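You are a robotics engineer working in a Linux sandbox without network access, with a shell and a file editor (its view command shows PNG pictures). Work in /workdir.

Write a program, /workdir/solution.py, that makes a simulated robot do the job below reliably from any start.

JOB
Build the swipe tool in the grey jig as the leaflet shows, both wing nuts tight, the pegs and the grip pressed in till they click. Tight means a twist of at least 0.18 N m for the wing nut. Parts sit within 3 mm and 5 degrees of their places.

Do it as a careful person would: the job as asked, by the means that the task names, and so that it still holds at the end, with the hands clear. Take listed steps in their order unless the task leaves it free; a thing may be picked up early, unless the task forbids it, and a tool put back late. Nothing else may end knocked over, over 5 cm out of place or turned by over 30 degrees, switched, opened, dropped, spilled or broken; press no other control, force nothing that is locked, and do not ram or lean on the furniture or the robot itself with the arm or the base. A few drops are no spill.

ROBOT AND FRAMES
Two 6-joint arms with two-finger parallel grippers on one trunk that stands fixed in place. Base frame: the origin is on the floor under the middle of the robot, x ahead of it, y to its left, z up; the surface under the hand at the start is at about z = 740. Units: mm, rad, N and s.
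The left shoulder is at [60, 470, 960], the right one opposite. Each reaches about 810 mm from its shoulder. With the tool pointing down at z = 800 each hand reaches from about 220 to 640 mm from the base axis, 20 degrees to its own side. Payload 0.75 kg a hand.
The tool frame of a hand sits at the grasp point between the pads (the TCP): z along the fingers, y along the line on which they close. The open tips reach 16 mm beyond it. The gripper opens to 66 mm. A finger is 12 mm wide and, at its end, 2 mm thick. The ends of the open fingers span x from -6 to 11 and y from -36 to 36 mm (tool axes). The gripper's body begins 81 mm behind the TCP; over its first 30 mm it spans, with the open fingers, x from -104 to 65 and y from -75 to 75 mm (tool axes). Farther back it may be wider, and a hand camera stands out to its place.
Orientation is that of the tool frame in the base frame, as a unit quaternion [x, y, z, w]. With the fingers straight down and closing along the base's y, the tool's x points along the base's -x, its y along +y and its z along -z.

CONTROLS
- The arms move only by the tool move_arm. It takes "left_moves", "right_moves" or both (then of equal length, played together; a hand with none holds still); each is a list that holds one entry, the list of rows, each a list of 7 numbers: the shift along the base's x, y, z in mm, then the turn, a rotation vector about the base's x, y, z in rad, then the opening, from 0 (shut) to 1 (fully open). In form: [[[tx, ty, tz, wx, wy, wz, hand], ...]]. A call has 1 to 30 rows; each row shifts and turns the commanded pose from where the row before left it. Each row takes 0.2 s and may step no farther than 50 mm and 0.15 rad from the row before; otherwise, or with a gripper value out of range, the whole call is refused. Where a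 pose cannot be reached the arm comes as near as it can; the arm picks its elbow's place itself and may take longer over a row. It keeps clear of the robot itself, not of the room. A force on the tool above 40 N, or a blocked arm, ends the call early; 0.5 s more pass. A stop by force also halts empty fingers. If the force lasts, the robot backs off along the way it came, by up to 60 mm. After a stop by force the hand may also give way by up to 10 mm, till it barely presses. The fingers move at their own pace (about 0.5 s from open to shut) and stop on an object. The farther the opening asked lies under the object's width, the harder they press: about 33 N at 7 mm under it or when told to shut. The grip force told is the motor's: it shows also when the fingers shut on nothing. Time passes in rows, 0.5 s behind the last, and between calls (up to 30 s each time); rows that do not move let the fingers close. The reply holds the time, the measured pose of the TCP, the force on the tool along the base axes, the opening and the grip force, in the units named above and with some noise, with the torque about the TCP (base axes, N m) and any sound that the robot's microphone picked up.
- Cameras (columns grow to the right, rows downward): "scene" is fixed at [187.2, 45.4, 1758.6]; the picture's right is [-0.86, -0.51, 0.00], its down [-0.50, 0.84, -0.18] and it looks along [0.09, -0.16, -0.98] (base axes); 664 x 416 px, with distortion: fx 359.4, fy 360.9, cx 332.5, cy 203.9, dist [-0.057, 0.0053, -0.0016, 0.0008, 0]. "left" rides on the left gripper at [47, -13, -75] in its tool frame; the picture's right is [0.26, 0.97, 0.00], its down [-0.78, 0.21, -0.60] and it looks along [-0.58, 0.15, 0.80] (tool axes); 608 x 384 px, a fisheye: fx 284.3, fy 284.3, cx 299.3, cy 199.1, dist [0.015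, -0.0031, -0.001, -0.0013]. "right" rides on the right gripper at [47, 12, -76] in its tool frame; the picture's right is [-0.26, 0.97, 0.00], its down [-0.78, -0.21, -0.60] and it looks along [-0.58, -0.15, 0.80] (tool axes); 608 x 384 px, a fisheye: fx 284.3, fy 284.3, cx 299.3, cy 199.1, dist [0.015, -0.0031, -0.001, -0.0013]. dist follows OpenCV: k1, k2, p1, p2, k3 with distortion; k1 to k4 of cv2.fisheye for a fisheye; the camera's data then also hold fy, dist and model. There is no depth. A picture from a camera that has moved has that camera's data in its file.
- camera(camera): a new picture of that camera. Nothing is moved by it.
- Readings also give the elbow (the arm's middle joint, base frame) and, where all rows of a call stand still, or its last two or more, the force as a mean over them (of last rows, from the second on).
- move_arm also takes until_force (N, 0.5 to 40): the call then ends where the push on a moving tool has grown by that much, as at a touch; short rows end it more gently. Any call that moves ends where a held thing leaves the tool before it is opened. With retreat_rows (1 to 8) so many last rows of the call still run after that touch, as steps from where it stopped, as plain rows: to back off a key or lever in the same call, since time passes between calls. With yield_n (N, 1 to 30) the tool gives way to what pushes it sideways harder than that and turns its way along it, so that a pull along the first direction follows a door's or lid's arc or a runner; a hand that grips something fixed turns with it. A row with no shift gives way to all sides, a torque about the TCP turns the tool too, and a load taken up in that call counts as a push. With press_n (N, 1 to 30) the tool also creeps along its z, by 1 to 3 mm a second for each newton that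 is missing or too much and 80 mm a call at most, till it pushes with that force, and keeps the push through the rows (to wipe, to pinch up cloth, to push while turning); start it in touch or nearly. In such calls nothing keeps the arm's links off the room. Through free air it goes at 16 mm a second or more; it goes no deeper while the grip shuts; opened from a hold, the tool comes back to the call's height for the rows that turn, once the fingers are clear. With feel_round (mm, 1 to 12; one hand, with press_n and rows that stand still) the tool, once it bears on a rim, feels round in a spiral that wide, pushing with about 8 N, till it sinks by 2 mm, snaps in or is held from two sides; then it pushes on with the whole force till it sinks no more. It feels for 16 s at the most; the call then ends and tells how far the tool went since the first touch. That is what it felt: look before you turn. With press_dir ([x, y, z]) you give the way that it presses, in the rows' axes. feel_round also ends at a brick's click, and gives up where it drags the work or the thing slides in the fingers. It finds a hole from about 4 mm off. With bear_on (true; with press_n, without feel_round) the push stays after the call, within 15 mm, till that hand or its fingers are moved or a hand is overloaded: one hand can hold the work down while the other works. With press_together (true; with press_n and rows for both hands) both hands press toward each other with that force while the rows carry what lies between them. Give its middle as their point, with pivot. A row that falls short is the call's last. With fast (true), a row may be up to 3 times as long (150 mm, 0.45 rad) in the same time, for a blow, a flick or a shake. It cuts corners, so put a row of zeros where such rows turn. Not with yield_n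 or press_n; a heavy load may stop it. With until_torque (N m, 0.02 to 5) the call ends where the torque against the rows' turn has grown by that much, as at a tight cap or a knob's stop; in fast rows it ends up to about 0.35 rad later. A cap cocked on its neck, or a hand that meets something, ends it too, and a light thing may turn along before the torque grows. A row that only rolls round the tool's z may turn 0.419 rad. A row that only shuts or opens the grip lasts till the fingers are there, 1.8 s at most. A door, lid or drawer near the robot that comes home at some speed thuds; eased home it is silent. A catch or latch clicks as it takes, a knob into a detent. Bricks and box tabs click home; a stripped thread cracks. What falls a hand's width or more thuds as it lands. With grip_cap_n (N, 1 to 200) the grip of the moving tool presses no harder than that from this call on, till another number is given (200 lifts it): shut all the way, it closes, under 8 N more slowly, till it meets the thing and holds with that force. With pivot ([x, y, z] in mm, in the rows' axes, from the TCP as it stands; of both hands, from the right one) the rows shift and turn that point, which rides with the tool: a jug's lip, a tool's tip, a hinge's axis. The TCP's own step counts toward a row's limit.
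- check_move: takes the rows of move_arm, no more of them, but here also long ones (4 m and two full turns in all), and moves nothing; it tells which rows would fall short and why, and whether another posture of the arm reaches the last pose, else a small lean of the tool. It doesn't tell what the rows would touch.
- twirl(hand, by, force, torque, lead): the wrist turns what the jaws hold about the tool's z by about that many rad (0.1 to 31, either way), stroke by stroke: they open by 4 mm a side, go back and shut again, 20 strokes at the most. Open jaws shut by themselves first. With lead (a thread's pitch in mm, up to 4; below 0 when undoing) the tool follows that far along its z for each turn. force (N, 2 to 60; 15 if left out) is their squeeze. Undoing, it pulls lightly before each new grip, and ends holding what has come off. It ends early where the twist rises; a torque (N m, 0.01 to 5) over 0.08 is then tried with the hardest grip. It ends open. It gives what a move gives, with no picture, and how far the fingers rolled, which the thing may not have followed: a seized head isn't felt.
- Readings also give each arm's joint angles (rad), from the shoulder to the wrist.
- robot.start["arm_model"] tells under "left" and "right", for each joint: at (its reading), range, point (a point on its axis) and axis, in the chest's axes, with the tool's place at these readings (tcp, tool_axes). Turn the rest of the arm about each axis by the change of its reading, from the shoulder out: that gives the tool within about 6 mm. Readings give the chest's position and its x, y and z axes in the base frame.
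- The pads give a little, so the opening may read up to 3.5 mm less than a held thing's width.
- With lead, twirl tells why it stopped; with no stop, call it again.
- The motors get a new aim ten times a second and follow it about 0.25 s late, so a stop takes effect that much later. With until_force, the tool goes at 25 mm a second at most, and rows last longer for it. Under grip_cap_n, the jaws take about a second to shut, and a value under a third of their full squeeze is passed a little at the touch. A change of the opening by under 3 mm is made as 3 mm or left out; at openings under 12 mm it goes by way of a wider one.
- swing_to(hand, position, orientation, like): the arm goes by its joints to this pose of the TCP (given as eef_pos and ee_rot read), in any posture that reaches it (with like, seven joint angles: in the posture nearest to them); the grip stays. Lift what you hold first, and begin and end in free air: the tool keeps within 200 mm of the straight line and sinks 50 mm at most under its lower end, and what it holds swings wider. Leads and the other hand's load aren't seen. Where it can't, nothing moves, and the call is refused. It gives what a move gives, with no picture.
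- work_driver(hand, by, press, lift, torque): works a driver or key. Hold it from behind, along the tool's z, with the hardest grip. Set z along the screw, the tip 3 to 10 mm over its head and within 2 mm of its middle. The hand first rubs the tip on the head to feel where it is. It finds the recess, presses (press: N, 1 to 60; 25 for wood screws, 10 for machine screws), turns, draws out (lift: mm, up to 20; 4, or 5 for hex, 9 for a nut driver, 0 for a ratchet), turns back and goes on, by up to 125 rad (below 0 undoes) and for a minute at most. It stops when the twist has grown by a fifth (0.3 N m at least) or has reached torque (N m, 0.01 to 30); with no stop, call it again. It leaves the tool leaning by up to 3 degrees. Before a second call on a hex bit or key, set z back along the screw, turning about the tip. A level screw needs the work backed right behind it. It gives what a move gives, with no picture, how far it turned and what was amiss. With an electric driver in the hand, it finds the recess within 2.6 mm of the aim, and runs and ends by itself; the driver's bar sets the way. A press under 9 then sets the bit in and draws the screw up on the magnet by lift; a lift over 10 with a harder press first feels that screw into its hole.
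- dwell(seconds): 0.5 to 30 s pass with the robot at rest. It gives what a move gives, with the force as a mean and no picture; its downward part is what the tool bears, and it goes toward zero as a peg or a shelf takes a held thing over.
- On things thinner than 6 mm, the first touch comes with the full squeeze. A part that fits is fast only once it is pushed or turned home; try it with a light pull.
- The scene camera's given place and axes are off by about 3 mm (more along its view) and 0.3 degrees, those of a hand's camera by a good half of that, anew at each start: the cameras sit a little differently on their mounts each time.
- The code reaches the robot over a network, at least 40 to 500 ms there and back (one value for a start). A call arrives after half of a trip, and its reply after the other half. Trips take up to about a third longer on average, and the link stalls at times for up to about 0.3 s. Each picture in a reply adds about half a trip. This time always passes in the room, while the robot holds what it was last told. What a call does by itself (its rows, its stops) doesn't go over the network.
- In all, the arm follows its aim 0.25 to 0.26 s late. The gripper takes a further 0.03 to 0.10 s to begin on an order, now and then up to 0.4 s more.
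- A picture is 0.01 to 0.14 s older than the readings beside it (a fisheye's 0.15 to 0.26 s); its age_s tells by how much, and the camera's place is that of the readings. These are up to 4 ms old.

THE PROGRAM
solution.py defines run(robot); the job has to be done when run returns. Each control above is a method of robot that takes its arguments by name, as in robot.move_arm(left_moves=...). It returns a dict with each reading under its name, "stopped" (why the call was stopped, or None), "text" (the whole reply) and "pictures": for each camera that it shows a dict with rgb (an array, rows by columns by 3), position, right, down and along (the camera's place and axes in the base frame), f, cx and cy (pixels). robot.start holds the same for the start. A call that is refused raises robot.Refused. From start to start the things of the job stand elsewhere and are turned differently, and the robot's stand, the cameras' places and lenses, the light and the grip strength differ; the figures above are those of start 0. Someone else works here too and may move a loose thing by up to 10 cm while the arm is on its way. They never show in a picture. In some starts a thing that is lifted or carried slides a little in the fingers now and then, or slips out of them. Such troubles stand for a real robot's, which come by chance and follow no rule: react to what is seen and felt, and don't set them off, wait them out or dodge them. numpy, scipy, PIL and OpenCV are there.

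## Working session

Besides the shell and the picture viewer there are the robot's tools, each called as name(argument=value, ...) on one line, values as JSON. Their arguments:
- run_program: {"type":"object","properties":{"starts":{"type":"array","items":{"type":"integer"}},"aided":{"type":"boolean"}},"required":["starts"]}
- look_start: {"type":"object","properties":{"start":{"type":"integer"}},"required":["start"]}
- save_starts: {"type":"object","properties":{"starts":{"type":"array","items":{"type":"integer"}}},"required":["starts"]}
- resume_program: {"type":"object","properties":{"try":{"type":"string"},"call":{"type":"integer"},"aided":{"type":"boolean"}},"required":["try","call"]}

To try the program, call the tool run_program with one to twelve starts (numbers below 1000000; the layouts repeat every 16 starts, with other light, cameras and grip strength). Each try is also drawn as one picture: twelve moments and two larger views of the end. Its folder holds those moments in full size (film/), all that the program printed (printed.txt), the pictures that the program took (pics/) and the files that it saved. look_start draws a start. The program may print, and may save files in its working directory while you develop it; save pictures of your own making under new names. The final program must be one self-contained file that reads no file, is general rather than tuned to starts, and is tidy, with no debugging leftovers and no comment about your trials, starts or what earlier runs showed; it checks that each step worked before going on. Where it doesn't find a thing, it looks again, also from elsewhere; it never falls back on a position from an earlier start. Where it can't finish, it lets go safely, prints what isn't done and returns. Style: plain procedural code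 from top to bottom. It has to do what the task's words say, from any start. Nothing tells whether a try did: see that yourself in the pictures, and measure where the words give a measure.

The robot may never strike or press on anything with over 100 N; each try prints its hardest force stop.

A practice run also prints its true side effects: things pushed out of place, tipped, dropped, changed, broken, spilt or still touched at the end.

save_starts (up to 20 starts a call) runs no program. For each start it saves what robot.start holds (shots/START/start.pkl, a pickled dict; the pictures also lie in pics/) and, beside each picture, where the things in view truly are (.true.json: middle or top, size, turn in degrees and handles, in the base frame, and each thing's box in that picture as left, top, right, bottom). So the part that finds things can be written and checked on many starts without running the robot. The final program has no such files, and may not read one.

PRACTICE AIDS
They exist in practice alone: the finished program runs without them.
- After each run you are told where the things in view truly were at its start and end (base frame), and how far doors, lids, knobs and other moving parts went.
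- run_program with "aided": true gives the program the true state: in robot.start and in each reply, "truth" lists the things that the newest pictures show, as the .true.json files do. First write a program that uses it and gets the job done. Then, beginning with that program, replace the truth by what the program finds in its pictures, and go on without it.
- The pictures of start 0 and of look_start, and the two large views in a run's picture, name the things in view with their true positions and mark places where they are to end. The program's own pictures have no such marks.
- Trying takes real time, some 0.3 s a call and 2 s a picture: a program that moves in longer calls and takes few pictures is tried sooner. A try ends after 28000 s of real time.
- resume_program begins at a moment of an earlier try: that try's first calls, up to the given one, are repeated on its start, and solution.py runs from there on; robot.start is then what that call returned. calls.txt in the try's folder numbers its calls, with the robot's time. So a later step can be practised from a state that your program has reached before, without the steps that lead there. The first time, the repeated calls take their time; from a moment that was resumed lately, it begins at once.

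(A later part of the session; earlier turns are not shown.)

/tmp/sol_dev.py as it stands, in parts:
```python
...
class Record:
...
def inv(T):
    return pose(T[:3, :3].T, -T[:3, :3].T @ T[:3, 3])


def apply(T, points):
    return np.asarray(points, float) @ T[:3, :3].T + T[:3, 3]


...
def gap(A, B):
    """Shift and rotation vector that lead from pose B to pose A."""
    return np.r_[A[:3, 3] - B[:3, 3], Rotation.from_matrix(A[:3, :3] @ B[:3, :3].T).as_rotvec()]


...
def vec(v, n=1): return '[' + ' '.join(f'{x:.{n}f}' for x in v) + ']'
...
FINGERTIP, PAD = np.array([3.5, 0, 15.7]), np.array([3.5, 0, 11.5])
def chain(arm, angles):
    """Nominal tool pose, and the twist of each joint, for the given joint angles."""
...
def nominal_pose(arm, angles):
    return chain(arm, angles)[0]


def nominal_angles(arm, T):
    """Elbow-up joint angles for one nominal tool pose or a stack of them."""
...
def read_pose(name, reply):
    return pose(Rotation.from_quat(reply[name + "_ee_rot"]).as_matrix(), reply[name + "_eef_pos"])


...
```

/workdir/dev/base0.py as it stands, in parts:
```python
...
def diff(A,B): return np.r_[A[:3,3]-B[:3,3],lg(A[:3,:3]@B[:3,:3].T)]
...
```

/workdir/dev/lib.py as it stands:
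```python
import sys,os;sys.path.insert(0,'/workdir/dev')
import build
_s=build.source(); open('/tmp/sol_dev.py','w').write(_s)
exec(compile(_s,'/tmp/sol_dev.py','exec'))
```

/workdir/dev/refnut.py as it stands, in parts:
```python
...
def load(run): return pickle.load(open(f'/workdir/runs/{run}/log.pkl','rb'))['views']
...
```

```bash
cd /workdir/dev && cat dbg.py; cat exp/snaps.py exp/full.py; cat tr.py; grep -v '^         ~\|checkpoint\|push ' ../runs/042_start106/debug.txt | tail -60 | cut -c1-260
```

```text
import pickle, time, json, base64, zlib
np.set_printoptions(precision=2, suppress=True, linewidth=200)
TRACE, VIEWS = [], []
say = print
vars(world).update(jig_found=False, parts=[], furniture=[], views=[], misses=[], blanks=[])
def debug_to_file():
    global print
    f = open('debug.txt', 'w')
    print = lambda *a: say(*a, file=f, flush=True)
def trace(arm, rows, reply):
    TRACE.append(dict(arm=arm.name, rows=rows, command=arm.command.copy(), aim=arm.aim.copy(), way=arm.way.copy(), droop=np.zeros(6), play=arm.play.copy(),
                      reading=arm.reading.copy(), tool=tool(arm), reply={k: v for k, v in reply.items() if k != 'pictures'}))
def keep(view):
    d = {k: v for k, v in vars(view).items() if k not in ('arm', 'rgb', 'covers', 'fields')}
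    d.update(name=view.arm.name, jpg=cv2.imencode('.png', view.rgb.astype(np.uint8))[1], paddle=paddle_pose(), call=len(TRACE), tag=getattr(world, 'tag', ''))
    view.index = len(VIEWS)
    VIEWS.append(d)
def dump():
    st = dict(state=world.state, covariance=world.covariance, arms=[{k: v for k, v in vars(a).items() if k != 'held'} for a in world.arms], things=getattr(world, 'things', None), jig=jig_pose())
    pickle.dump(dict(trace=TRACE, views=VIEWS, **st), open('log.pkl', 'wb'))
def load_view(d):
    v = Record(**d); v.rgb = cv2.imdecode(d['jpg'], 1); v.covers = []; v.fields = {}
    if hasattr(v, 'focal'): v.lens = np.r_[v.focal, v.centre, v.lens[:4][::-1]].tolist()
    return v
def canvas(view, s=2):
    return cv2.resize(view.rgb[..., ::-1].clip(0, 255).astype(np.uint8), None, fx=s, fy=s, interpolation=cv2.INTER_CUBIC)
def dots(im, uv, s=2, col=(0, 255, 0), r=10):
    for p in (uv + .5) * s - .5:
        if np.abs(p).max() < 9000: cv2.circle(im, (int(round(p[0] * 16)), int(round(p[1] * 16))), r, col, -1, cv2.LINE_AA, 4)
    return im
def overlay(view, items, s=2, im=None):
    im = canvas(view, s) if im is None else im
    for k, (shape, T) in enumerate(items):
        dots(im, edge_geometry(view, T, visible_edges(view, shape, T))[0], s, [(0, 255, 0), (255, 0, 255), (255, 255, 0), (0, 0, 255)][k % 4])
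    return im
def crop(im, view, point, s, half):
    c = ((pixels(view, np.array(point, float)) + .5) * s).astype(int)
    return cv2.getRectSubPix(im, (2 * half, 2 * half), (float(c[0]) - .5, float(c[1]) - .5))
def tile(ims, cols):
    ims = list(ims)
    while len(ims) % cols: ims.append(ims[0] * 0)
    return np.vstack([np.hstack(ims[k:k + cols]) for k in range(0, len(ims), cols)])
SHAPES = lambda: {'swipe sheet': SHEET, 'rubber strip': RUBBER, 'clamp bar': BAR, 'wing nut': NUT, 'guide peg': PEG, 'teal grip': GRIP}
def truth_map(things, J):
    c = ([t['centre'] for t in things if t['name'] == 'swipe paddle'] + [J[:3, 3] - (67.5, 0, 0)])[0]
    return J @ shift(-(round((c[0] + 67.5 - 445.5) / 50) * 50 + 445.5), -(round((c[1] - 25) / 50) * 50 + 25), -761)
def truth_pose(t, M):
    T, n, tilt = M @ pose(turn(Z, t['yaw']), t['centre']), t['name'], t.get('tilt', 0)
    if n == 'swipe sheet': return T @ spin(Z, 90) @ shift(-16, 0, -1)
    if n == 'rubber strip': return T @ spin(Z, 90) @ shift(0, 0, -1.5)
    if n == 'clamp bar': return T @ spin(Z, 90) @ shift(0, 0, -3)
    if n == 'wing nut': return T @ spin(X, tilt) @ spin(Z, 90) @ shift(0, 0, -9)
    if n == 'guide peg': return T @ spin(Y, tilt) @ shift(0, 0, -8)
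    if n == 'teal grip': return T @ spin(Z, 90) @ shift(0, 0, -3)
    return T
TRUE_NAME = {'sheet': 'swipe sheet', 'rubber strip': 'rubber strip', 'clamp bar': 'clamp bar', 'wing nut': 'wing nut', 'peg': 'guide peg', 'grip': 'teal grip'}
DEG = np.array([1, 1, 1, 57.3, 57.3, 57.3])
def vec(v, n=1): return '[' + ' '.join(f'{x:.{n}f}' for x in v) + ']'
def true_of(part, T=None):
    things = [t for t in getattr(world.robot, 'truth', []) if t['name'] == TRUE_NAME[part.kind.name]]
    if not things: return ''
    if getattr(world, 'things', None) is None: world.things = list(world.robot.seen.values())
    m = apply(where(part) if T is None else T, (0, 0, 8) if part.kind is PEG_KIND else (0, 0, 3) if part.kind is GRIP_KIND else part.kind.middle); M = truth_map(world.things, jig_pose())
    t = min(things, key=lambda t: np.linalg.norm(apply(M, t['centre']) - m))
    return f"true{vec(apply(M, t['centre']) - m, 0)} tilt {t.get('tilt')}"
def stamp(): return f"#{world.robot.calls} v{len(VIEWS) - 1}"
def mark(part, view, T): VIEWS[view.index].setdefault('fits', []).append((TRUE_NAME[part.kind.name], T))
def spot(part): return vec(apply(inv(paddle_pose()), middle(part)), 0)
def report_locate(part, best, views):
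    for v in views: mark(part, v, best.pose)
    print(stamp(), 'locate', part.kind.name, part.seen_by.name[0], spot(part), 'n', len(views), f'belief {best.belief:.2f} ({best.match:.2f} {best.merit:.1f} {best.share:.2f}) moved', vec(apply(best.pose, part.kind.middle) - middle(part), 0), f'tilt {angle(plain(part.kind, best.pose)[:3, 2], Z):.0f}', true_of(part, best.pose))
def report_state(part, seat):
    world.tag = seat.name
    print(stamp(), '==', seat.name, spot(part), 'engaged' if engaged(part, seat) else 'loose', f'h {height(part, seat):.1f}' if engaged(part, seat) else '', 'fast' * bool(part.fast))
def report_plan(part, m):
    lean = lambda T: round(angle((T @ m.grasp)[:3, 2], -Z))
    print(stamp(), 'plan', m.arm.name[0], f'cost {m.cost:.1f}', 'loose' * m.loose, f'lean {lean(part.pose)}>{lean(m.place)}', 'at', vec(apply(m.grasp, PAD), 0), 'final' if m.final else 'stage ' + vec(apply(inv(paddle_pose()) @ m.place, part.kind.middle), 0))
def report_hover(part, view, f):
    mark(part, view, f.pose)
    print(stamp(), f'  hover share {f.share:.2f} match {f.match:.2f}', 'MOVED' * bool(f.shifted), vec(gap(f.pose, part.pose) * DEG), true_of(part, f.pose))
def report_hand(part, view, f):
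    mark(part, view, f.pose)
    print(stamp(), f'  hand {f.share:.2f} {f.match:.2f} {f.merit:.1f}', 'SLID' * bool(f.shifted), vec(gap(inv(view.tool) @ f.pose, part.grasped) * DEG), 'cal' * bool(view.calibrated), true_of(part, f.pose))
def report_over(arm, seat, nudge, error):
    part = arm.held; r = inv(paddle_pose()) @ where(part)
    print(stamp(), f'  over {nudge} err {error:.1f}', vec(r[:3, 3] - (*seat.place[:2, 3], 0)), f'tilt {angle(r[:3, 2], Z):.1f} yaw {wrap(bearing(r[:, 0]), 180):.1f} F', vec(world.reply[arm.name + '_wrist_force'], 0), true_of(part))
def report_push(arm, seat, force, heard):
    r = inv(paddle_pose()) @ where(arm.held)
    print(f'     push {force}', vec(r[:3, 3] - seat.place[:3, 3]), vec(world.reply[arm.name + '_wrist_force'], 0), 'snap' * heard.count('snap'))
def true_paddle():
    for t in getattr(world.robot, 'truth', []):
        if t['name'] == 'swipe paddle': return f"P{t['centre']} {t['yaw']} {t.get('tilt')}"
    return ''
STEER = []
def report_steer(arm, target, roll):
    tq = -np.array(world.reply[arm.name + "_torque"]) @ tool(arm)[:3, 2]
    miss = (apply(tool(arm), FORK_POINT) - target) @ turn(Z, outward(arm, target))
    STEER.append(f'{roll:.0f}:{vec(miss)}{100 * tq:.0f}')
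    if tq > 0.17 and 'truth' in world.robot.start and LOOK_LOADED:
        world.robot.camera(camera=arm.name)
        print('       ', f'{tq:.2f}', vec(world.reply[arm.name + '_wrist_force'], 0), vec(miss), arm.width, true_paddle(), [t['yaw'] for t in getattr(world.robot, 'truth', []) if t['name'] == 'wing nut'])
LOOK_LOADED = False
def report_stroke(s, turned, torque, miss):
    worst = np.abs([[float(x) for x in t[t.index('[') + 1:t.index(']')].split()] for t in STEER if not t.startswith('0:')] or [miss]).max(0)
    print(stamp(), f'  stroke {s.arm.name[0]} lean {angle(s.grasp[:3, 2], -Z):.0f} q2 {s.arm.reading[2]:.2f} idle {s.idle:.0f} span {turned:.0f}/{s.span:.0f} down {sum(t.startswith("0:") for t in STEER)} worst', vec(worst), 'tq', ' '.join(t.split(']')[1] for t in STEER if not t.startswith('0:')))
    print('         ~', ' '.join(STEER)); STEER.clear()
    if PROBE_TORQUE and torque > 0.15:
        arm, out = s.arm, []
        for rows in (1, 1, 1, 3, 3, 6, 6, 12):
            send(arm, [arm.command] * rows); out.append(f"{rows}:{-np.array(world.reply[arm.name + '_torque']) @ tool(arm)[:3, 2]:.2f}/{1000 * (nominal_angles(arm, arm.command) - arm.reading)[5]:.0f}")
        print('      probe', *out)
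PROBE_TORQUE = False
def report_nut(part, view, f, turned, before):
    mark(part, view, f.pose); r = inv(paddle_pose()) @ f.pose
    print(f'      nut match {f.match:.2f} z {r[2, 3]:.1f} turned {turned:.0f}{wrap(before - bearing(r[:, 0]) - turned, 180):+.0f}', 'cal' * bool(view.calibrated), true_of(part, f.pose))
@guarded
def run(robot):
    begin(robot)
    try:
        if not RESUME:
            world.tag = 'cal'
            for arm in world.arms: calibrate_arm(arm)
            pin_jig(); world.tag = 'survey'; take_stock(); checkpoint('stock')
        for k, seat in enumerate(SEATS):
            if seat.snaps and not any(p.seat is seat for p in world.parts):
                persist(fill, seat); checkpoint(f's{k}')
        say('built', world.reply['time_s'], 'calls', world.robot.calls, 'views', len(VIEWS), 'cpu', round(time.process_time()))
    except (Failed, robot.Refused) as trouble:
        say('GIVEN UP', world.tag, trouble)
    recover()
    for arm in world.arms: park(arm)
@guarded
def run(robot):
    begin(robot)
    try:
        if not RESUME:
            world.tag = 'cal'
            for arm in world.arms: calibrate_arm(arm)
            pin_jig(); world.tag = 'survey'; take_stock(); checkpoint('stock')
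        if not any(p.seat for p in world.parts): persist(clear_the_way)
        for k, seat in enumerate(SEATS):
            if not any(p.seat is seat for p in world.parts):
                persist(fill, seat); checkpoint(f's{k}')
        for seat in SEATS[-3:-1]: persist(fill, seat)
        say('built', world.reply['time_s'], 'calls', world.robot.calls, 'views', len(VIEWS), 'cpu', round(time.process_time()))
    except (Failed, robot.Refused) as trouble:
        say('GIVEN UP', world.tag, trouble)
    recover()
    for arm in world.arms: park(arm)
import sys,glob
exec(open('/workdir/dev/lib.py').read())
L=pickle.load(open(sorted(glob.glob('/workdir/runs/'+sys.argv[1]+'*'),key=len)[0]+'/log.pkl','rb'))
tr=L['trace']
for rng in sys.argv[2:]:
    v,a,b=map(int,rng.split(':')); c=L['views'][v]['call']; P=L['views'][v]['paddle']
    for k in range(c+a,c+b):
        t=tr[k]; r=t['reply']; n=t['arm']
        print(k,len(t['rows']),'pad',vec(apply(inv(P)@t['tool'],PAD)),'q',vec(t['reading'],1),'aim-',vec(1e3*(t['aim']-t['reading']),0),'dr',vec(1e3*t['droop'][:3],0),'pl',vec(1e3*(t['play']*t['way'])[:3],0),'F',vec(r[n+'_wrist_force'],0),r[n+'_width'],(r['stopped'] or '')[:9])
    print()
#91 v42 locate sheet l [-97 282 1] n 3 belief 2.70 (0.37 8.1 0.87) moved [0 0 -1] tilt 1 true[-0 -1 -0] tilt 0
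#97 v45 locate rubber strip l [-83 223 1] n 3 belief 3.02 (0.36 7.7 0.92) moved [0 0 -0] tilt 1 true[-0 -0 -1] tilt 0
#103 v48 locate clamp bar l [-70 172 2] n 3 belief 2.76 (0.33 8.2 0.90) moved [0 0 -0] tilt 0 true[-1 0 0] tilt 0
#110 v51 locate grip r [-212 -178 -9] n 3 belief 2.65 (0.32 6.3 0.94) moved [-1 2 2] tilt 2 true[-0 -0 1] tilt 0
#116 v54 locate wing nut r [-56 -300 -14] n 3 belief 1.63 (0.20 3.9 0.68) moved [0 -0 -1] tilt 91 true[0 -1 1] tilt 90
#123 v57 locate wing nut l [165 167 7] n 3 belief 0.42 (0.05 1.0 0.37) moved [-1 -0 -1] tilt 84 true[-288 -308 -18] tilt 79
#130 v60 locate wing nut r [-23 -121 -9] n 3 belief 0.63 (0.08 1.5 0.43) moved [-1 -1 -1] tilt 8 true[-98 -22 -3] tilt 79
#137 v63 locate wing nut l [-141 196 2] n 3 belief 0.47 (0.07 1.3 0.36) moved [3 -6 4] tilt 88 true[13 -334 -18] tilt 79
#144 v66 locate wing nut r [-119 -144 -13] n 3 belief 1.64 (0.22 4.1 0.68) moved [-2 0 1] tilt 83 true[-0 -0 0] tilt 79
#150 v69 locate peg r [-18 -122 -16] n 3 belief 1.75 (0.21 3.4 0.74) moved [-1 0 1] tilt 90 true[-0 -0 0] tilt 90
#156 v72 locate peg r [56 -88 -14] n 3 belief 1.52 (0.21 2.9 0.85) moved [3 1 0] tilt 89 true[-1 0 0] tilt 90
#162 v75 locate peg r [58 -87 -14] n 3 belief 1.38 (0.19 2.6 0.85) moved [-0 -0 0] tilt 90 true[-1 0 0] tilt 90
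#168 v78 locate peg r [58 -87 -14] n 6 belief 1.38 (0.19 3.7 0.79) moved [0 -0 -0] tilt 90 true[-1 0 0] tilt 90
#168 v78 plan r cost 3.0  lean 25>25 at [0 0 14] final
#173 v79   hover share 0.95 match 0.27  [-0.3 -0.2 -0.2 -0.0 -0.0 -0.6] true[-1 0 1] tilt 90
   at grasp [ 0.13 -0.47  0.4   0.18  0.08 -0.31]
   width 12.4 of 14
#179 v80   hand 0.91 0.27 2.0  [0.9 -0.1 0.3 0.0 -0.4 0.0] cal true[-0 0 1] tilt 90
     felt [-0.0 -0.0 0.0 0.3 -0.2 -0.0]
   put [ 1.38  0.03 -0.48  0.08 -0.11  0.03]
#199 v83 locate sheet l [-96 282 0] n 3 belief 2.38 (0.36 7.8 0.82) moved [0 0 -0] tilt 1 true[-0 -1 0] tilt 0
#199 v83 == sheet [-96 282 -0] loose  
#199 v83 plan l cost 2.8  lean 45>45 at [16 1 2] final
#204 v84   hover share 0.92 match 0.34  [-0.6 -0.8 -0.2 -0.6 -0.6 0.2] true[0 0 0] tilt 0
   at grasp [-0.88 -0.44 -0.97  0.06  0.15  0.28]
   width 55.4 of 56.0
#209 v85   hand 0.88 0.30 4.0  [0.5 -0.1 -0.5 -0.2 -0.0 -0.1] cal true[0 1 0] tilt 0
#213 v86   hand 0.87 0.31 4.0  [1.0 0.0 -0.1 -0.1 -0.6 -0.1] cal true[-1 -0 -1] tilt 1
#216 v87   hand 0.85 0.32 4.2  [0.5 -0.0 -0.2 -0.1 -0.2 0.0] cal true[-1 0 -0] tilt 0
#220 v87   over (0, 0) err 0.4 [-0.3 0.1 27.1] tilt 0.1 yaw 0.0 F [-19 12 5] true[-0 -0 -0] tilt 1
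     felt [1.6 0.0 -0.0 1.1 -0.0 0.3 -0.0 -0.2 0.1 0.2]
Trying again: stopped in row 7 (left hand): the held thing left the tool.
#244 v90 locate sheet l [14 -2 47] n 3 belief 0.10 (0.09 2.0 0.17) moved [-1 2 -2] tilt 1 true[57 -13 -65] tilt 0
#271 v102 locate sheet l [70 -12 -20] n 3 belief 2.36 (0.30 6.5 0.81) moved [0 0 -0] tilt 0 true[-0 -0 -0] tilt 0
#271 v102 == sheet [70 -12 -20] loose  
Trying again: no hand can take the sheet where it lies.
#280 v105 locate sheet l [70 -12 -20] n 3 belief 2.29 (0.29 6.3 0.80) moved [0 -0 -0] tilt 1 true[-1 -0 -0] tilt 0
#280 v105 == sheet [70 -12 -20] loose  
Trying again: no hand can take the sheet where it lies.
#289 v108 locate sheet l [70 -12 -20] n 3 belief 2.40 (0.30 6.5 0.82) moved [-0 -0 0] tilt 0 true[-0 -0 -0] tilt 0
#289 v108 == sheet [70 -12 -20] loose  
Trying again: no hand can take the sheet where it lies.
#298 v111 locate sheet l [70 -12 -20] n 3 belief 2.33 (0.30 6.5 0.81) moved [0 -0 0] tilt 0 true[-0 -0 -0] tilt 0
#298 v111 == sheet [70 -12 -20] loose  
Trying again: no hand can take the sheet where it lies.
#307 v114 locate sheet l [70 -12 -20] n 3 belief 2.21 (0.30 6.4 0.79) moved [-0 -0 0] tilt 0 true[-0 -0 -0] tilt 0
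#307 v114 == sheet [70 -12 -20] loose  
Trying again: no hand can take the sheet where it lies.
#316 v117 locate sheet l [70 -12 -20] n 3 belief 2.35 (0.30 6.5 0.81) moved [0 0 -0] tilt 0 true[-1 -0 0] tilt 0
#316 v117 == sheet [70 -12 -20] loose  
Trying again: no hand can take the sheet where it lies.
#325 v120 locate sheet l [70 -12 -20] n 3 belief 2.17 (0.30 6.5 0.78) moved [-0 0 -0] tilt 0 true[-1 -0 0] tilt 0
#325 v120 == sheet [70 -12 -20] loose  
Trying again: no hand can take the sheet where it lies.
#334 v123 locate sheet l [70 -12 -20] n 3 belief 2.06 (0.29 6.4 0.76) moved [-0 0 0] tilt 0 true[-0 -1 -0] tilt 0
#334 v123 == sheet [70 -12 -20] loose  
Trying again: no hand can take the sheet where it lies.
#343 v126 locate sheet l [70 -12 -20] n 3 belief 1.97 (0.30 6.5 0.74) moved [0 -0 -0] tilt 1 true[-1 -0 0] tilt 0
#343 v126 == sheet [70 -12 -20] loose  
```

```bash
cd /workdir/dev && cat > /tmp/t.py <<'E'
import sys,glob
exec(open('/workdir/dev/lib.py').read())
L=pickle.load(open(sorted(glob.glob('/workdir/runs/'+sys.argv[1]+'*'),key=len)[0]+'/log.pkl','rb'))
tr=L['trace']
for rng in sys.argv[2:]:
    v,a,b=map(int,rng.split(':')); c=L['views'][v]['call']; P=L['views'][v]['paddle']
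    for k in range(c+a,c+b):
        t=tr[k]; r=t['reply']; n=t['arm']; arm=Record(**[x for x in L['arms'] if x['name']==n][0])
        q=nominal_angles(arm,t['command'])
        print(k,len(t['rows']),'pad',vec(apply(inv(P)@t['tool'],PAD)),'q',vec(1e3*(t['reading']-tr[c+a]['reading']),0),'cmd-',vec(1e3*(q-t['reading']),0),'F',vec(r[n+'_wrist_force'],0),r[n+'_width'],(r['stopped'] or '')[:9])
    print(vec(tr[c]['reading'],2))
E
python3 /tmp/t.py 042_start106 87:-3:16
```

```text
125 9 pad [17.1 0.1 51.0] q [0 0 0 0 0 0] cmd- [-0 -8 -9 2 -2 -11] F [-4 3 4] 55.4 
126 8 pad [17.4 2.1 35.2] q [4 25 7 -18 -18 26] cmd- [-5 -6 -15 -5 -8 0] F [-14 8 4] 55.4 
127 8 pad [16.5 1.2 32.1] q [2 32 2 -16 -18 24] cmd- [-6 -8 -12 -8 -11 1] F [-9 6 3] 55.4 
128 8 pad [16.0 0.9 27.7] q [-1 33 12 -15 -32 26] cmd- [-5 -4 -25 -3 -0 -9] F [-19 12 5] 55.4 
129 8 pad [14.8 0.8 27.7] q [-2 34 8 -11 -25 21] cmd- [-5 -3 -27 -6 -3 -8] F [-18 11 5] 55.4 
130 8 pad [15.4 0.3 28.6] q [-3 34 5 -9 -25 12] cmd- [-4 -2 -27 -8 -2 -1] F [-18 11 5] 55.4 
131 8 pad [15.6 0.5 28.8] q [-2 34 4 -11 -25 16] cmd- [-4 -1 -28 -7 -1 -4] F [-19 12 5] 55.4 
132 2 pad [15.5 0.6 27.2] q [-1 39 1 -13 -24 16] cmd- [-5 -3 -26 -6 -4 -2] F [-19 12 5] 55.4 
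133 2 pad [16.5 -0.8 27.1] q [-2 45 -9 -15 -24 20] cmd- [-4 -8 -15 -5 -4 -5] F [-8 5 3] 55.4 
134 2 pad [16.6 -0.9 27.1] q [-2 46 -11 -15 -24 19] cmd- [-4 -7 -14 -6 -6 -3] F [-13 8 5] 55.4 
135 2 pad [16.5 -1.1 26.0] q [-2 50 -17 -14 -21 16] cmd- [-4 -9 -9 -7 -9 2] F [-14 9 5] 55.4 
136 2 pad [16.6 -1.4 26.1] q [-2 48 -10 -20 -27 23] cmd- [-4 -5 -16 -2 -4 -3] F [-12 7 5] 55.4 
137 2 pad [16.6 -1.5 25.8] q [-2 52 -17 -18 -23 17] cmd- [-4 -7 -10 -4 -9 3] F [-16 10 6] 55.4 
138 2 pad [16.7 -1.6 25.8] q [-2 53 -18 -18 -22 17] cmd- [-4 -6 -9 -6 -11 5] F [-14 9 6] 55.4 
139 2 pad [17.2 -2.2 26.0] q [-2 53 -18 -23 -26 26] cmd- [-4 -4 -9 -1 -9 -2] F [-5 3 6] 55.4 
140 2 pad [17.4 -2.1 25.9] q [-3 52 -16 -22 -28 25] cmd- [-3 -1 -12 -3 -7 -0] F [-4 3 5] 55.4 
141 2 pad [17.6 -2.3 25.7] q [-3 51 -12 -26 -33 30] cmd- [-3 2 -17 1 -3 -4] F [-6 4 5] 55.4 
142 20 pad [16.0 -3.4 20.8] q [-5 65 -23 -27 -29 23] cmd- [-1 -12 -5 1 -8 3] F [-1 -1 -0] 43.5 stopped i
143 4 pad [16.1 -3.0 20.2] q [-5 63 -21 -21 -31 19] cmd- [1 -24 -11 -5 2 3] F [3 -2 -1] 16.8 
[-0.52 1.34 0.56 -0.86 0.99 -1.74]
```

```bash
cd /workdir/dev && cat > /tmp/t.py <<'E'
import sys,glob
exec(open('/workdir/dev/lib.py').read())
L=pickle.load(open(sorted(glob.glob('/workdir/runs/'+sys.argv[1]+'*'),key=len)[0]+'/log.pkl','rb'))
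tr=L['trace']
for rng in sys.argv[2:]:
    v,a,b=map(int,rng.split(':')); c=L['views'][v]['call']; P=L['views'][v]['paddle']
    for k in range(c+a,c+b):
        t=tr[k]; r=t['reply']; n=t['arm']; arm=Record(**[x for x in L['arms'] if x['name']==n][0])
        q=nominal_angles(arm,t['command']); J=np.array(r[n+'_joint angles']); J0=np.array(tr[c+a]['reply'][n+'_joint angles'])
        print(k,len(t['rows']),'pad',vec(apply(inv(P)@t['tool'],PAD)),'q',vec(1e3*(t['reading']-tr[c+a]['reading']),0),'J',vec(1e3*(J-J0),0),'cmd',vec(1e3*(q-tr[c+a]['reading']),0),'F',vec(r[n+'_wrist_force'],0),r[n+'_elbow'])
    print(vec(tr[c]['reading'],3), tr[c]['reply'][n+'_joint angles'])
E
python3 /tmp/t.py 042_start106 87:-3:16; grep -n 'over\|felt\|stirred' ../runs/036_start74/debug.txt | head -40 | cut -c1-200
```

```text
125 9 pad [17.1 0.1 51.0] q [0 0 0 0 0 0] J [0 0 0 0 0 0 0] cmd [-0 -8 -9 2 -2 -11] F [-4 3 4] [315.9, 324.1, 1040.0]
126 8 pad [17.4 2.1 35.2] q [4 25 7 -18 -18 26] J [-5 23 0 8 18 -19 -26] cmd [-1 18 -9 -23 -26 27] F [-14 8 4] [319.0, 324.0, 1033.0]
127 8 pad [16.5 1.2 32.1] q [2 32 2 -16 -18 24] J [-3 31 0 1 20 -17 -26] cmd [-4 24 -10 -24 -29 25] F [-9 6 3] [318.9, 322.9, 1031.0]
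128 8 pad [16.0 0.9 27.7] q [-1 33 12 -15 -32 26] J [0 33 0 8 14 -29 -24] cmd [-7 29 -13 -19 -32 17] F [-19 12 5] [319.0, 321.9, 1029.9]
129 8 pad [14.8 0.8 27.7] q [-2 34 8 -11 -25 21] J [2 35 0 5 13 -22 -19] cmd [-7 31 -19 -17 -28 13] F [-18 11 5] [319.0, 321.9, 1029.9]
130 8 pad [15.4 0.3 28.6] q [-3 34 5 -9 -25 12] J [2 33 0 5 11 -24 -12] cmd [-6 32 -22 -18 -27 11] F [-18 11 5] [318.0, 321.9, 1030.0]
131 8 pad [15.6 0.5 28.8] q [-2 34 4 -11 -25 16] J [0 35 0 1 13 -21 -16] cmd [-6 33 -24 -18 -27 12] F [-19 12 5] [319.0, 322.0, 1030.2]
132 2 pad [15.5 0.6 27.2] q [-1 39 1 -13 -24 16] J [0 38 0 -2 13 -22 -16] cmd [-6 35 -24 -19 -28 14] F [-19 12 5] [318.8, 322.1, 1029.0]
133 2 pad [16.5 -0.8 27.1] q [-2 45 -9 -15 -24 20] J [2 45 0 -13 14 -22 -17] cmd [-6 37 -25 -20 -29 15] F [-8 5 3] [318.9, 322.0, 1026.9]
134 2 pad [16.6 -0.9 27.1] q [-2 46 -11 -15 -24 19] J [2 45 0 -14 16 -22 -17] cmd [-6 39 -25 -21 -30 16] F [-13 8 5] [319.1, 321.9, 1026.1]
135 2 pad [16.5 -1.1 26.0] q [-2 50 -17 -14 -21 16] J [2 49 0 -14 16 -22 -17] cmd [-6 41 -25 -21 -30 18] F [-14 9 5] [319.1, 321.9, 1026.1]
136 2 pad [16.6 -1.4 26.1] q [-2 48 -10 -20 -27 23] J [2 49 0 -14 18 -22 -19] cmd [-6 43 -26 -22 -31 19] F [-12 7 5] [318.8, 321.9, 1024.9]
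137 2 pad [16.6 -1.5 25.8] q [-2 52 -17 -18 -23 17] J [2 51 0 -16 20 -22 -17] cmd [-6 45 -26 -23 -32 21] F [-16 10 6] [318.8, 321.9, 1024.9]
138 2 pad [16.7 -1.6 25.8] q [-2 53 -18 -18 -22 17] J [2 51 0 -16 20 -22 -17] cmd [-6 47 -27 -23 -33 22] F [-14 9 6] [318.8, 321.9, 1024.9]
139 2 pad [17.2 -2.2 26.0] q [-2 53 -18 -23 -26 26] J [2 51 0 -16 23 -26 -24] cmd [-6 49 -27 -24 -34 23] F [-5 3 6] [318.8, 321.9, 1024.9]
140 2 pad [17.4 -2.1 25.9] q [-3 52 -16 -22 -28 25] J [2 51 0 -16 23 -26 -24] cmd [-6 51 -28 -25 -35 24] F [-4 3 5] [318.8, 321.9, 1024.9]
141 2 pad [17.6 -2.3 25.7] q [-3 51 -12 -26 -33 30] J [2 52 0 -16 27 -29 -28] cmd [-6 53 -28 -26 -36 26] F [-6 4 5] [320.0, 322.0, 1025.1]
142 20 pad [16.0 -3.4 20.8] q [-5 65 -23 -27 -29 23] J [4 65 0 -25 27 -28 -23] cmd [-6 53 -28 -26 -36 26] F [-1 -1 -0] [320.1, 321.2, 1020.9]
143 4 pad [16.1 -3.0 20.2] q [-5 63 -21 -21 -31 19] J [4 65 0 -25 23 -28 -19] cmd [-5 39 -32 -27 -29 23] F [3 -2 -1] [320.1, 321.2, 1020.9]
[-0.519 1.338 0.560 -0.862 0.995 -1.743] [0.518, 1.143, 0.0, 0.752, 0.86, 0.997, 1.744]
14:#154 v70   hover share 0.88 match 0.28  [-0.1 -0.2 -0.2 -0.0 0.0 -0.7] true[-1 0 0] tilt 90
18:     felt [0.3 1.4 -0.0 -0.0 0.0]
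25:#183 v75   hover share 0.96 match 0.32  [-0.2 -0.3 0.1 -0.5 -0.3 0.2] true[0 -0 0] tilt 0
31:#204 v78   over (0, 0) err 0.3 [-0.1 -0.3 27.0] tilt 0.1 yaw 0.1 F [-15 9 5] true[-0 0 1] tilt 1
32:     felt [-0.2 1.7 -0.1 2.9 -0.2 0.1 -0.0]
34:#212 v79   over down err 0.0 [0.4 -1.2 23.6] tilt 0.7 yaw 0.0 F [-10 7 5] true[-1 0 0] tilt 1
37:#222 v81   over (0, 0) err 0.4 [-0.4 0.1 27.0] tilt 0.0 yaw 0.1 F [-15 9 5] true[0 -0 -0] tilt 2
38:     felt [0.8 -0.0 0.8 1.1 0.9 0.1 -0.0]
40:#230 v82   over down err 0.0 [0.7 -1.1 23.7] tilt 0.8 yaw 0.1 F [-2 2 5] true[0 -0 0] tilt 1
43:#243 v84   over (0.9, 0) err 0.2 [-0.6 -0.6 27.3] tilt 0.1 yaw 0.0 F [-10 6 4] true[-1 -0 -0] tilt 2
44:     felt [1.2 -0.0 0.1 2.3 -0.0 0.2 0.1]
46:#251 v85   over down err 0.0 [0.6 -1.6 23.6] tilt 0.6 yaw -0.0 F [-6 4 4] true[-1 -0 -1] tilt 1
49:#259 v87   over (-0.9, 0) err 0.4 [0.5 0.9 25.6] tilt 0.4 yaw -0.2 F [-19 11 5] true[-1 0 -0] tilt 2
50:     felt [-0.1 0.3 0.9 0.3 0.2 -0.1]
52:#266 v88   over down err 0.0 [1.8 -1.1 24.1] tilt 1.3 yaw -0.3 F [1 2 4] true[0 0 -0] tilt 2
55:#275 v90   over (0, 0.8) err 0.1 [0.6 -0.5 27.1] tilt 0.1 yaw 0.0 F [-19 11 5] true[-1 0 -0] tilt 1
56:     felt [1.5 -0.0 -0.3 0.4]
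58:#280 v91   over down err 0.0 [1.3 -2.3 25.3] tilt 0.5 yaw -0.1 F [-3 2 4] true[-0 0 -0] tilt 1
61:#293 v93   over (0, -0.8) err 0.4 [-0.4 0.2 27.8] tilt 0.2 yaw 0.2 F [-7 5 4] true[-1 -0 0] tilt 2
62:     felt [1.3 -0.1 1.6 -0.0 0.3 0.7]
64:#300 v94   over down err 0.0 [0.3 -1.6 24.5] tilt 1.4 yaw 0.0 F [8 -4 3] true[-0 0 -1] tilt 2
67:#313 v96   over (1.8, 0) err 0.2 [-1.2 -1.4 27.5] tilt 0.2 yaw -0.0 F [-12 8 5] true[0 0 0] tilt 3
```

```bash
cd /workdir/dev && cat > /tmp/t2.py <<'E'
import sys,glob
exec(open('/workdir/dev/lib.py').read())
L=pickle.load(open(sorted(glob.glob('/workdir/runs/'+sys.argv[1]+'*'),key=len)[0]+'/log.pkl','rb'))
tr=L['trace']
for rng in sys.argv[2:]:
    v,a,b=map(int,rng.split(':')); c=L['views'][v]['call']; P=L['views'][v]['paddle']
    for k in range(c+a,c+b):
        t=tr[k]; r=t['reply']; n=t['arm']; arm=Record(**[x for x in L['arms'] if x['name']==n][0])
        q=nominal_angles(arm,t['command'])
        T,tw=chain(arm,t['reading']); F=np.array(r[n+'_wrist_force']); M=1000*np.array(r[n+'_torque'])+np.cross(T[:3,3],F)
        tau=tw.T@np.r_[F,M]
        print(k,len(t['rows']),'pad',vec(apply(inv(P)@t['tool'],PAD)),'q',vec(1e3*(t['reading']-tr[c+a]['reading']),0),'lead',vec(1e3*(q-t['reading']),0),'tau',vec(-tau/1000,2),'F',vec(F,0))
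E
python3 /tmp/t2.py 042_start106 87:-12:16 | cut -c1-200
```

```text
116 9 pad [-96.8 280.0 31.0] q [0 0 0 0 0 0] lead [-5 1 4 9 5 -9] tau [0.41 1.29 1.32 -0.25 -0.25 0.07] F [1 -2 2]
117 8 pad [-98.4 283.2 16.7] q [1 45 5 68 13 -77] lead [-5 1 -17 2 9 -9] tau [-0.68 0.81 -2.00 0.62 -0.45 0.08] F [-6 4 5]
118 8 pad [-96.4 281.0 16.4] q [-1 51 -4 70 15 -84] lead [-6 -2 -14 -0 10 -8] tau [-0.75 0.67 -2.13 0.65 -0.48 0.07] F [-6 5 5]
119 8 pad [-98.1 280.4 16.4] q [-9 53 2 83 24 -122] lead [-3 -2 -12 11 7 -11] tau [-0.87 1.11 -1.72 0.56 -0.65 0.06] F [-5 5 6]
120 4 pad [-98.7 280.3 -0.4] q [-10 108 -6 145 33 -198] lead [-2 -0 -12 13 8 -14] tau [-0.30 0.72 -2.05 0.61 -0.24 0.06] F [-6 4 6]
121 7 pad [-96.6 279.8 0.8] q [-8 109 -6 166 38 -216] lead [-3 -1 -12 -9 3 5] tau [-0.35 0.87 -0.97 0.21 -0.54 -0.01] F [-4 3 4]
122 4 pad [-96.6 281.3 36.5] q [-4 -12 16 43 17 -63] lead [-2 -24 -4 -18 -3 20] tau [1.16 -1.85 1.64 -0.48 0.96 -0.01] F [6 -6 -8]
123 30 pad [-13.3 214.0 129.8] q [69 2 -619 -1041 185 -1068] lead [94 665 -876 -1446 222 -1383] tau [-0.81 -0.77 -3.60 0.42 -1.84 -0.03] F [-10 7 -1]
124 30 pad [28.5 -0.5 225.4] q [160 380 -1443 -2435 399 -2400] lead [2 287 -52 -53 8 -51] tau [2.78 -1.16 -3.88 -0.50 -3.65 -0.04] F [-19 10 -3]
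125 9 pad [17.1 0.1 51.0] q [162 675 -1486 -2490 409 -2441] lead [-0 -8 -9 2 -2 -11] tau [0.42 1.82 0.22 0.24 -1.02 -0.01] F [-4 3 4]
126 8 pad [17.4 2.1 35.2] q [166 700 -1480 -2508 391 -2415] lead [-5 -6 -15 -5 -8 0] tau [2.37 -0.30 -2.68 -0.29 -3.33 -0.05] F [-14 8 4]
127 8 pad [16.5 1.2 32.1] q [164 707 -1484 -2507 391 -2417] lead [-6 -8 -12 -8 -11 1] tau [1.12 -0.23 -1.83 -0.34 -2.26 -0.08] F [-9 6 3]
128 8 pad [16.0 0.9 27.7] q [161 708 -1474 -2506 377 -2415] lead [-5 -4 -25 -3 -0 -9] tau [2.51 -0.32 -3.42 -0.46 -4.04 -0.08] F [-19 12 5]
129 8 pad [14.8 0.8 27.7] q [160 709 -1478 -2501 384 -2420] lead [-5 -3 -27 -6 -3 -8] tau [2.53 -0.55 -3.51 -0.48 -4.12 -0.08] F [-18 11 5]
130 8 pad [15.4 0.3 28.6] q [160 709 -1481 -2500 383 -2429] lead [-4 -2 -27 -8 -2 -1] tau [2.60 -0.62 -3.57 -0.47 -4.15 -0.06] F [-18 11 5]
131 8 pad [15.6 0.5 28.8] q [160 709 -1482 -2501 384 -2424] lead [-4 -1 -28 -7 -1 -4] tau [2.69 -0.69 -3.69 -0.46 -4.23 -0.05] F [-19 12 5]
132 2 pad [15.5 0.6 27.2] q [161 714 -1485 -2503 385 -2424] lead [-5 -3 -26 -6 -4 -2] tau [2.41 -0.37 -3.53 -0.45 -4.19 -0.02] F [-19 12 5]
133 2 pad [16.5 -0.8 27.1] q [160 720 -1495 -2505 385 -2421] lead [-4 -8 -15 -5 -4 -5] tau [1.16 0.50 -1.12 -0.10 -1.80 -0.04] F [-8 5 3]
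134 2 pad [16.6 -0.9 27.1] q [160 721 -1497 -2505 385 -2422] lead [-4 -7 -14 -6 -6 -3] tau [1.92 0.36 -2.02 -0.21 -2.87 -0.06] F [-13 8 5]
135 2 pad [16.5 -1.1 26.0] q [160 726 -1503 -2504 388 -2425] lead [-4 -9 -9 -7 -9 2] tau [1.98 0.05 -2.41 -0.27 -3.16 -0.02] F [-14 9 5]
136 2 pad [16.6 -1.4 26.1] q [160 723 -1496 -2510 382 -2418] lead [-4 -5 -16 -2 -4 -3] tau [1.87 0.63 -1.75 -0.12 -2.77 -0.02] F [-12 7 5]
137 2 pad [16.6 -1.5 25.8] q [160 727 -1503 -2508 386 -2423] lead [-4 -7 -10 -4 -9 3] tau [2.54 0.52 -2.50 -0.20 -3.67 -0.04] F [-16 10 6]
138 2 pad [16.7 -1.6 25.8] q [160 728 -1504 -2508 386 -2424] lead [-4 -6 -9 -6 -11 5] tau [1.94 0.64 -2.07 -0.17 -3.15 -0.02] F [-14 9 6]
139 2 pad [17.2 -2.2 26.0] q [160 729 -1504 -2513 383 -2415] lead [-4 -4 -9 -1 -9 -2] tau [0.99 2.85 0.68 0.42 -1.25 -0.04] F [-5 3 6]
140 2 pad [17.4 -2.1 25.9] q [160 727 -1502 -2512 381 -2416] lead [-3 -1 -12 -3 -7 -0] tau [0.75 1.92 0.20 0.23 -1.17 -0.03] F [-4 3 5]
141 2 pad [17.6 -2.3 25.7] q [160 726 -1498 -2517 376 -2410] lead [-3 2 -17 1 -3 -4] tau [0.93 1.73 -0.20 0.16 -1.58 -0.03] F [-6 4 5]
142 20 pad [16.0 -3.4 20.8] q [158 740 -1509 -2517 380 -2418] lead [-1 -12 -5 1 -8 3] tau [0.43 -0.20 -0.07 -0.03 0.14 -0.03] F [-1 -1 -0]
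143 4 pad [16.1 -3.0 20.2] q [157 738 -1507 -2512 378 -2421] lead [1 -24 -11 -5 2 3] tau [-0.30 0.08 0.56 0.06 0.70 -0.01] F [3 -2 -1]
```

```bash
cd /workdir/runs && for d in 03[4-9]* 04*; do echo "== $d"; grep -h '  over \|stirred\| == ' $d/debug.txt | grep -v 'release' | awk '/ == /{n=$4" "$5; next} /stirred/{printf " S%s", $2; next} /over down/{gsub(/[\[\]]/,""); printf " ->%s,%s,%s;", $7,$8,$9; next} /over/{ if (n!=p) {printf "\n  %s:", n; p=n}; printf " *"}' ; echo; done 2>/dev/null | cut -c1-250
```

```text
== 034_start48

  first peg: * ->1.4,0.5,-0.0;
  second peg: * ->-0.3,-0.7,0.1;
  grip [-104: * ->-0.5,-0.1,0.0;
== 034_start49

== 034_start50

  first peg: * ->0.5,0.6,-0.1;
== 034_start58

  first peg: * ->1.4,0.1,-0.1;
  second peg: * ->1.6,-2.3,10.4; * ->1.5,-0.2,9.6; * ->2.1,-0.6,9.4; * ->-0.0,-0.8,10.8; * ->-0.3,0.1,0.3;
  grip [-213: * ->-0.3,-0.1,0.4;
== 035_start64

  sheet [-67: * ->-0.9,0.8,18.2;
  rubber strip: * ->0.2,-0.8,23.8; * ->-0.7,0.8,18.4;
  clamp bar: * ->-0.7,-0.1,20.4;
  first wing: * ->-0.1,0.3,18.5;
  second wing: * ->-0.6,-0.2,18.7;
  first peg: * ->0.8,1.2,0.0;
  second peg: * ->0.6,0.5,0.0;
  grip [-113: * ->-0.5,-0.5,-0.5;
== 035_start66

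  sheet [-90: * ->0.2,-0.6,19.6;
  rubber strip: * ->0.4,-0.3,19.8;
  clamp bar: * ->-0.0,-0.3,22.8; * ->-0.5,-1.3,18.6;
  first wing: * ->-0.1,0.0,17.5;
== 035_start72

  sheet [-90: * ->-0.8,-1.3,23.7; * ->0.9,0.1,19.1;
  rubber strip: * ->2.3,-0.5,25.5; * ->0.8,-0.9,26.6; * ->1.3,-1.6,25.1; * ->0.9,0.2,23.5; * ->1.1,-1.7,28.8; * ->-0.7,-0.5,18.5;
  clamp bar: * ->-1.0,-0.5,19.0;
  first wing: * ->-0.4,-0.5,19.2;
  second wing: * ->-0.5,-0.5,19.0;
  first peg: * ->0.1,-0.5,13.1; * ->0.8,1.7,-0.8;
== 035_start75

  sheet [-95: * ->-0.3,-0.2,18.5;
  rubber strip: * ->-0.5,-0.0,23.7; * ->-0.5,0.3,19.6;
  clamp bar: * ->-0.8,0.7,17.5;
== 036_start74

  sheet [-97: * ->0.4,-1.2,23.6; * ->0.7,-1.1,23.7; * ->0.6,-1.6,23.6; * ->1.8,-1.1,24.1; * ->1.3,-2.3,25.3; * ->0.3,-1.6,24.5; *
== 036_start82

  sheet [-89: * ->1.2,0.3,23.5; * ->0.8,0.7,19.0;
  rubber strip: * ->-0.1,-0.6,18.8;
  clamp bar: * ->-0.7,-1.3,18.2;
  first wing: * ->-1.0,-0.1,19.0;
  second wing: * ->-0.3,-0.0,18.3;
  first peg: * ->0.7,0.6,-0.6;
  second peg: * * ->-0.2,0.4,2.2;
== 036_start88

  sheet [-86: * ->-0.5,-1.2,12.9;
  rubber strip: * ->1.3,-0.9,25.6; * ->-0.2,-0.5,19.7;
  clamp bar: * ->-0.5,-0.7,18.8;
  first wing: * ->-0.4,-0.5,19.5;
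  second wing: * ->-0.3,-0.6,19.4;
  first peg: * ->0.8,0.8,0.0;
  second peg: * ->2.5,1.0,7.1; * ->1.4,0.3,-0.0;
  grip [-69: * ->-0.1,0.1,-0.5;
== 036_start91

  sheet [-95: * ->-0.5,-0.3,18.3;
  rubber strip: * ->-0.5,0.4,18.8;
  clamp bar: * ->-0.4,0.1,18.8;
  first wing: * ->-0.3,0.2,18.8;
  second wing: * ->-0.5,-0.4,19.0;
  first peg: * ->1.1,1.0,9.0; * ->1.3,1.1,-1.2;
  second peg: * ->-0.7,2.2,-0.5;
  grip [-100: * ->-0.7,0.0,0.4;
== 037_start91

== 038_start91

== 039_start91

== 040_start91

== 041_start91

== 042_start100

  sheet [-89: * ->-1.2,-0.3,18.6;
  rubber strip: * ->-1.0,0.2,17.9;
  clamp bar: * ->-0.9,0.6,19.3;
  first wing: * ->-0.3,0.6,18.4;
  second wing: * S4.5 ->0.3,0.5,15.0;
  first peg: * ->1.4,2.2,-0.7;
  second peg: * ->-2.5,0.1,-2.9;
  grip [-207: * ->0.0,1.0,-0.3;
== 042_start106

  sheet [-96: *
== 042_start97

  sheet [-110: * ->-0.0,-0.3,19.2;
  rubber strip: * ->-1.0,0.2,17.7;
  clamp bar: * ->-0.3,-0.2,19.1;
  first wing: * ->-0.2,0.8,19.5;
  second wing: * ->-0.5,-0.0,19.2;
  first peg: * ->-0.1,0.3,-1.4;
  second peg: * ->-0.1,3.6,-1.9;
  grip [79: * ->0.2,0.6,-0.1;
== 042_start98

  sheet [-89: * ->0.5,-0.0,20.8; * ->1.1,0.1,24.7; * ->-1.5,-1.8,23.0; * ->-0.6,-0.8,18.6;
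  rubber strip: * ->0.4,-0.2,16.5;
  clamp bar: * ->-0.3,-1.0,18.3;
  first wing: * ->-0.7,-0.4,19.5;
  second wing: * ->-1.4,-0.7,19.0;
  first peg: * ->0.7,0.8,-0.9;
  second peg: * S2.1 ->2.6,0.1,7.5; * S1.1 ->5.4,6.0,10.4; * S0.6 ->4.7,4.6,10.9; * S1.2 ->4.4,5.3,10.6; * ->6.5,0.3,11.8; * ->1.3,6.5,8.9; *
```

```bash
cd /workdir/dev && cat > /tmp/t3.py <<'E'
import sys,glob
exec(open('/workdir/dev/lib.py').read())
L=pickle.load(open('/workdir/runs/042_start100/log.pkl','rb'))
tr=L['trace']
for n in ('left','right'):
    J=np.array([t['reply'][n+'_joint angles'] for t in tr if t['arm']==n])
    for j in (0,1,3,4,5,6):
        v=np.unique(J[:,j]); ts=np.linspace(1.15e-3,4e-3,60000)
        s=abs(np.exp(2j*np.pi*v[None]/ts[:,None]).mean(1)); print(n,j,len(v),round(ts[s.argmax()]*1e3,4),s.max().round(2))
# pose from J against the pose reading
n='right'; arm=Record(**[x for x in L['arms'] if x['name']==n][0])
T=[t for t in tr if t['arm']==n]
J=np.array([t['reply'][n+'_joint angles'] for t in T])[:,[0,1,3,4,5,6]]; Q=np.array([t['reading'] for t in T])
for j in range(6):
    p=np.polyfit(J[:,j],Q[:,j],1); print(j,p, (1e3*np.std(np.polyval(p,J[:,j])-Q[:,j])).round(2))
P=np.array([np.polyfit(J[:,j],Q[:,j],1) for j in range(6)]); sg=np.sign(P[:,0]); off=np.median(Q-J*sg,0)
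d=np.array([gap(nominal_pose(arm,j*sg+off),read_pose(n,t['reply'])) for j,t in zip(J,T)])
print(np.std(np.diff(d,axis=0),0)/1.414*[1,1,1,1e3,1e3,1e3], d.std(0)*[1,1,1,1e3,1e3,1e3])
E
python3 /tmp/t3.py
```

```text
left 0 81 2.342 0.59
left 1 131 1.7454 0.51
left 3 123 1.7454 0.56
left 4 121 2.3417 0.5
left 5 112 2.3416 0.5
left 6 123 1.7453 0.55
right 0 198 2.3421 0.55
right 1 252 2.3418 0.54
right 3 328 1.7454 0.54
right 4 274 1.7453 0.55
right 5 328 2.3415 0.53
right 6 555 1.7453 0.54
0 [1. 0.] 0.66
1 [1.  0.2] 1.07
2 [ 1.  -0.2] 1.9
3 [ 1. -0.] 1.43
4 [ 1. -0.] 1.89
5 [1. 0.] 1.46
[0.26 0.28 0.39 1.11 1.17 1.1 ] [0.3  0.33 0.41 1.24 1.26 1.18]
```

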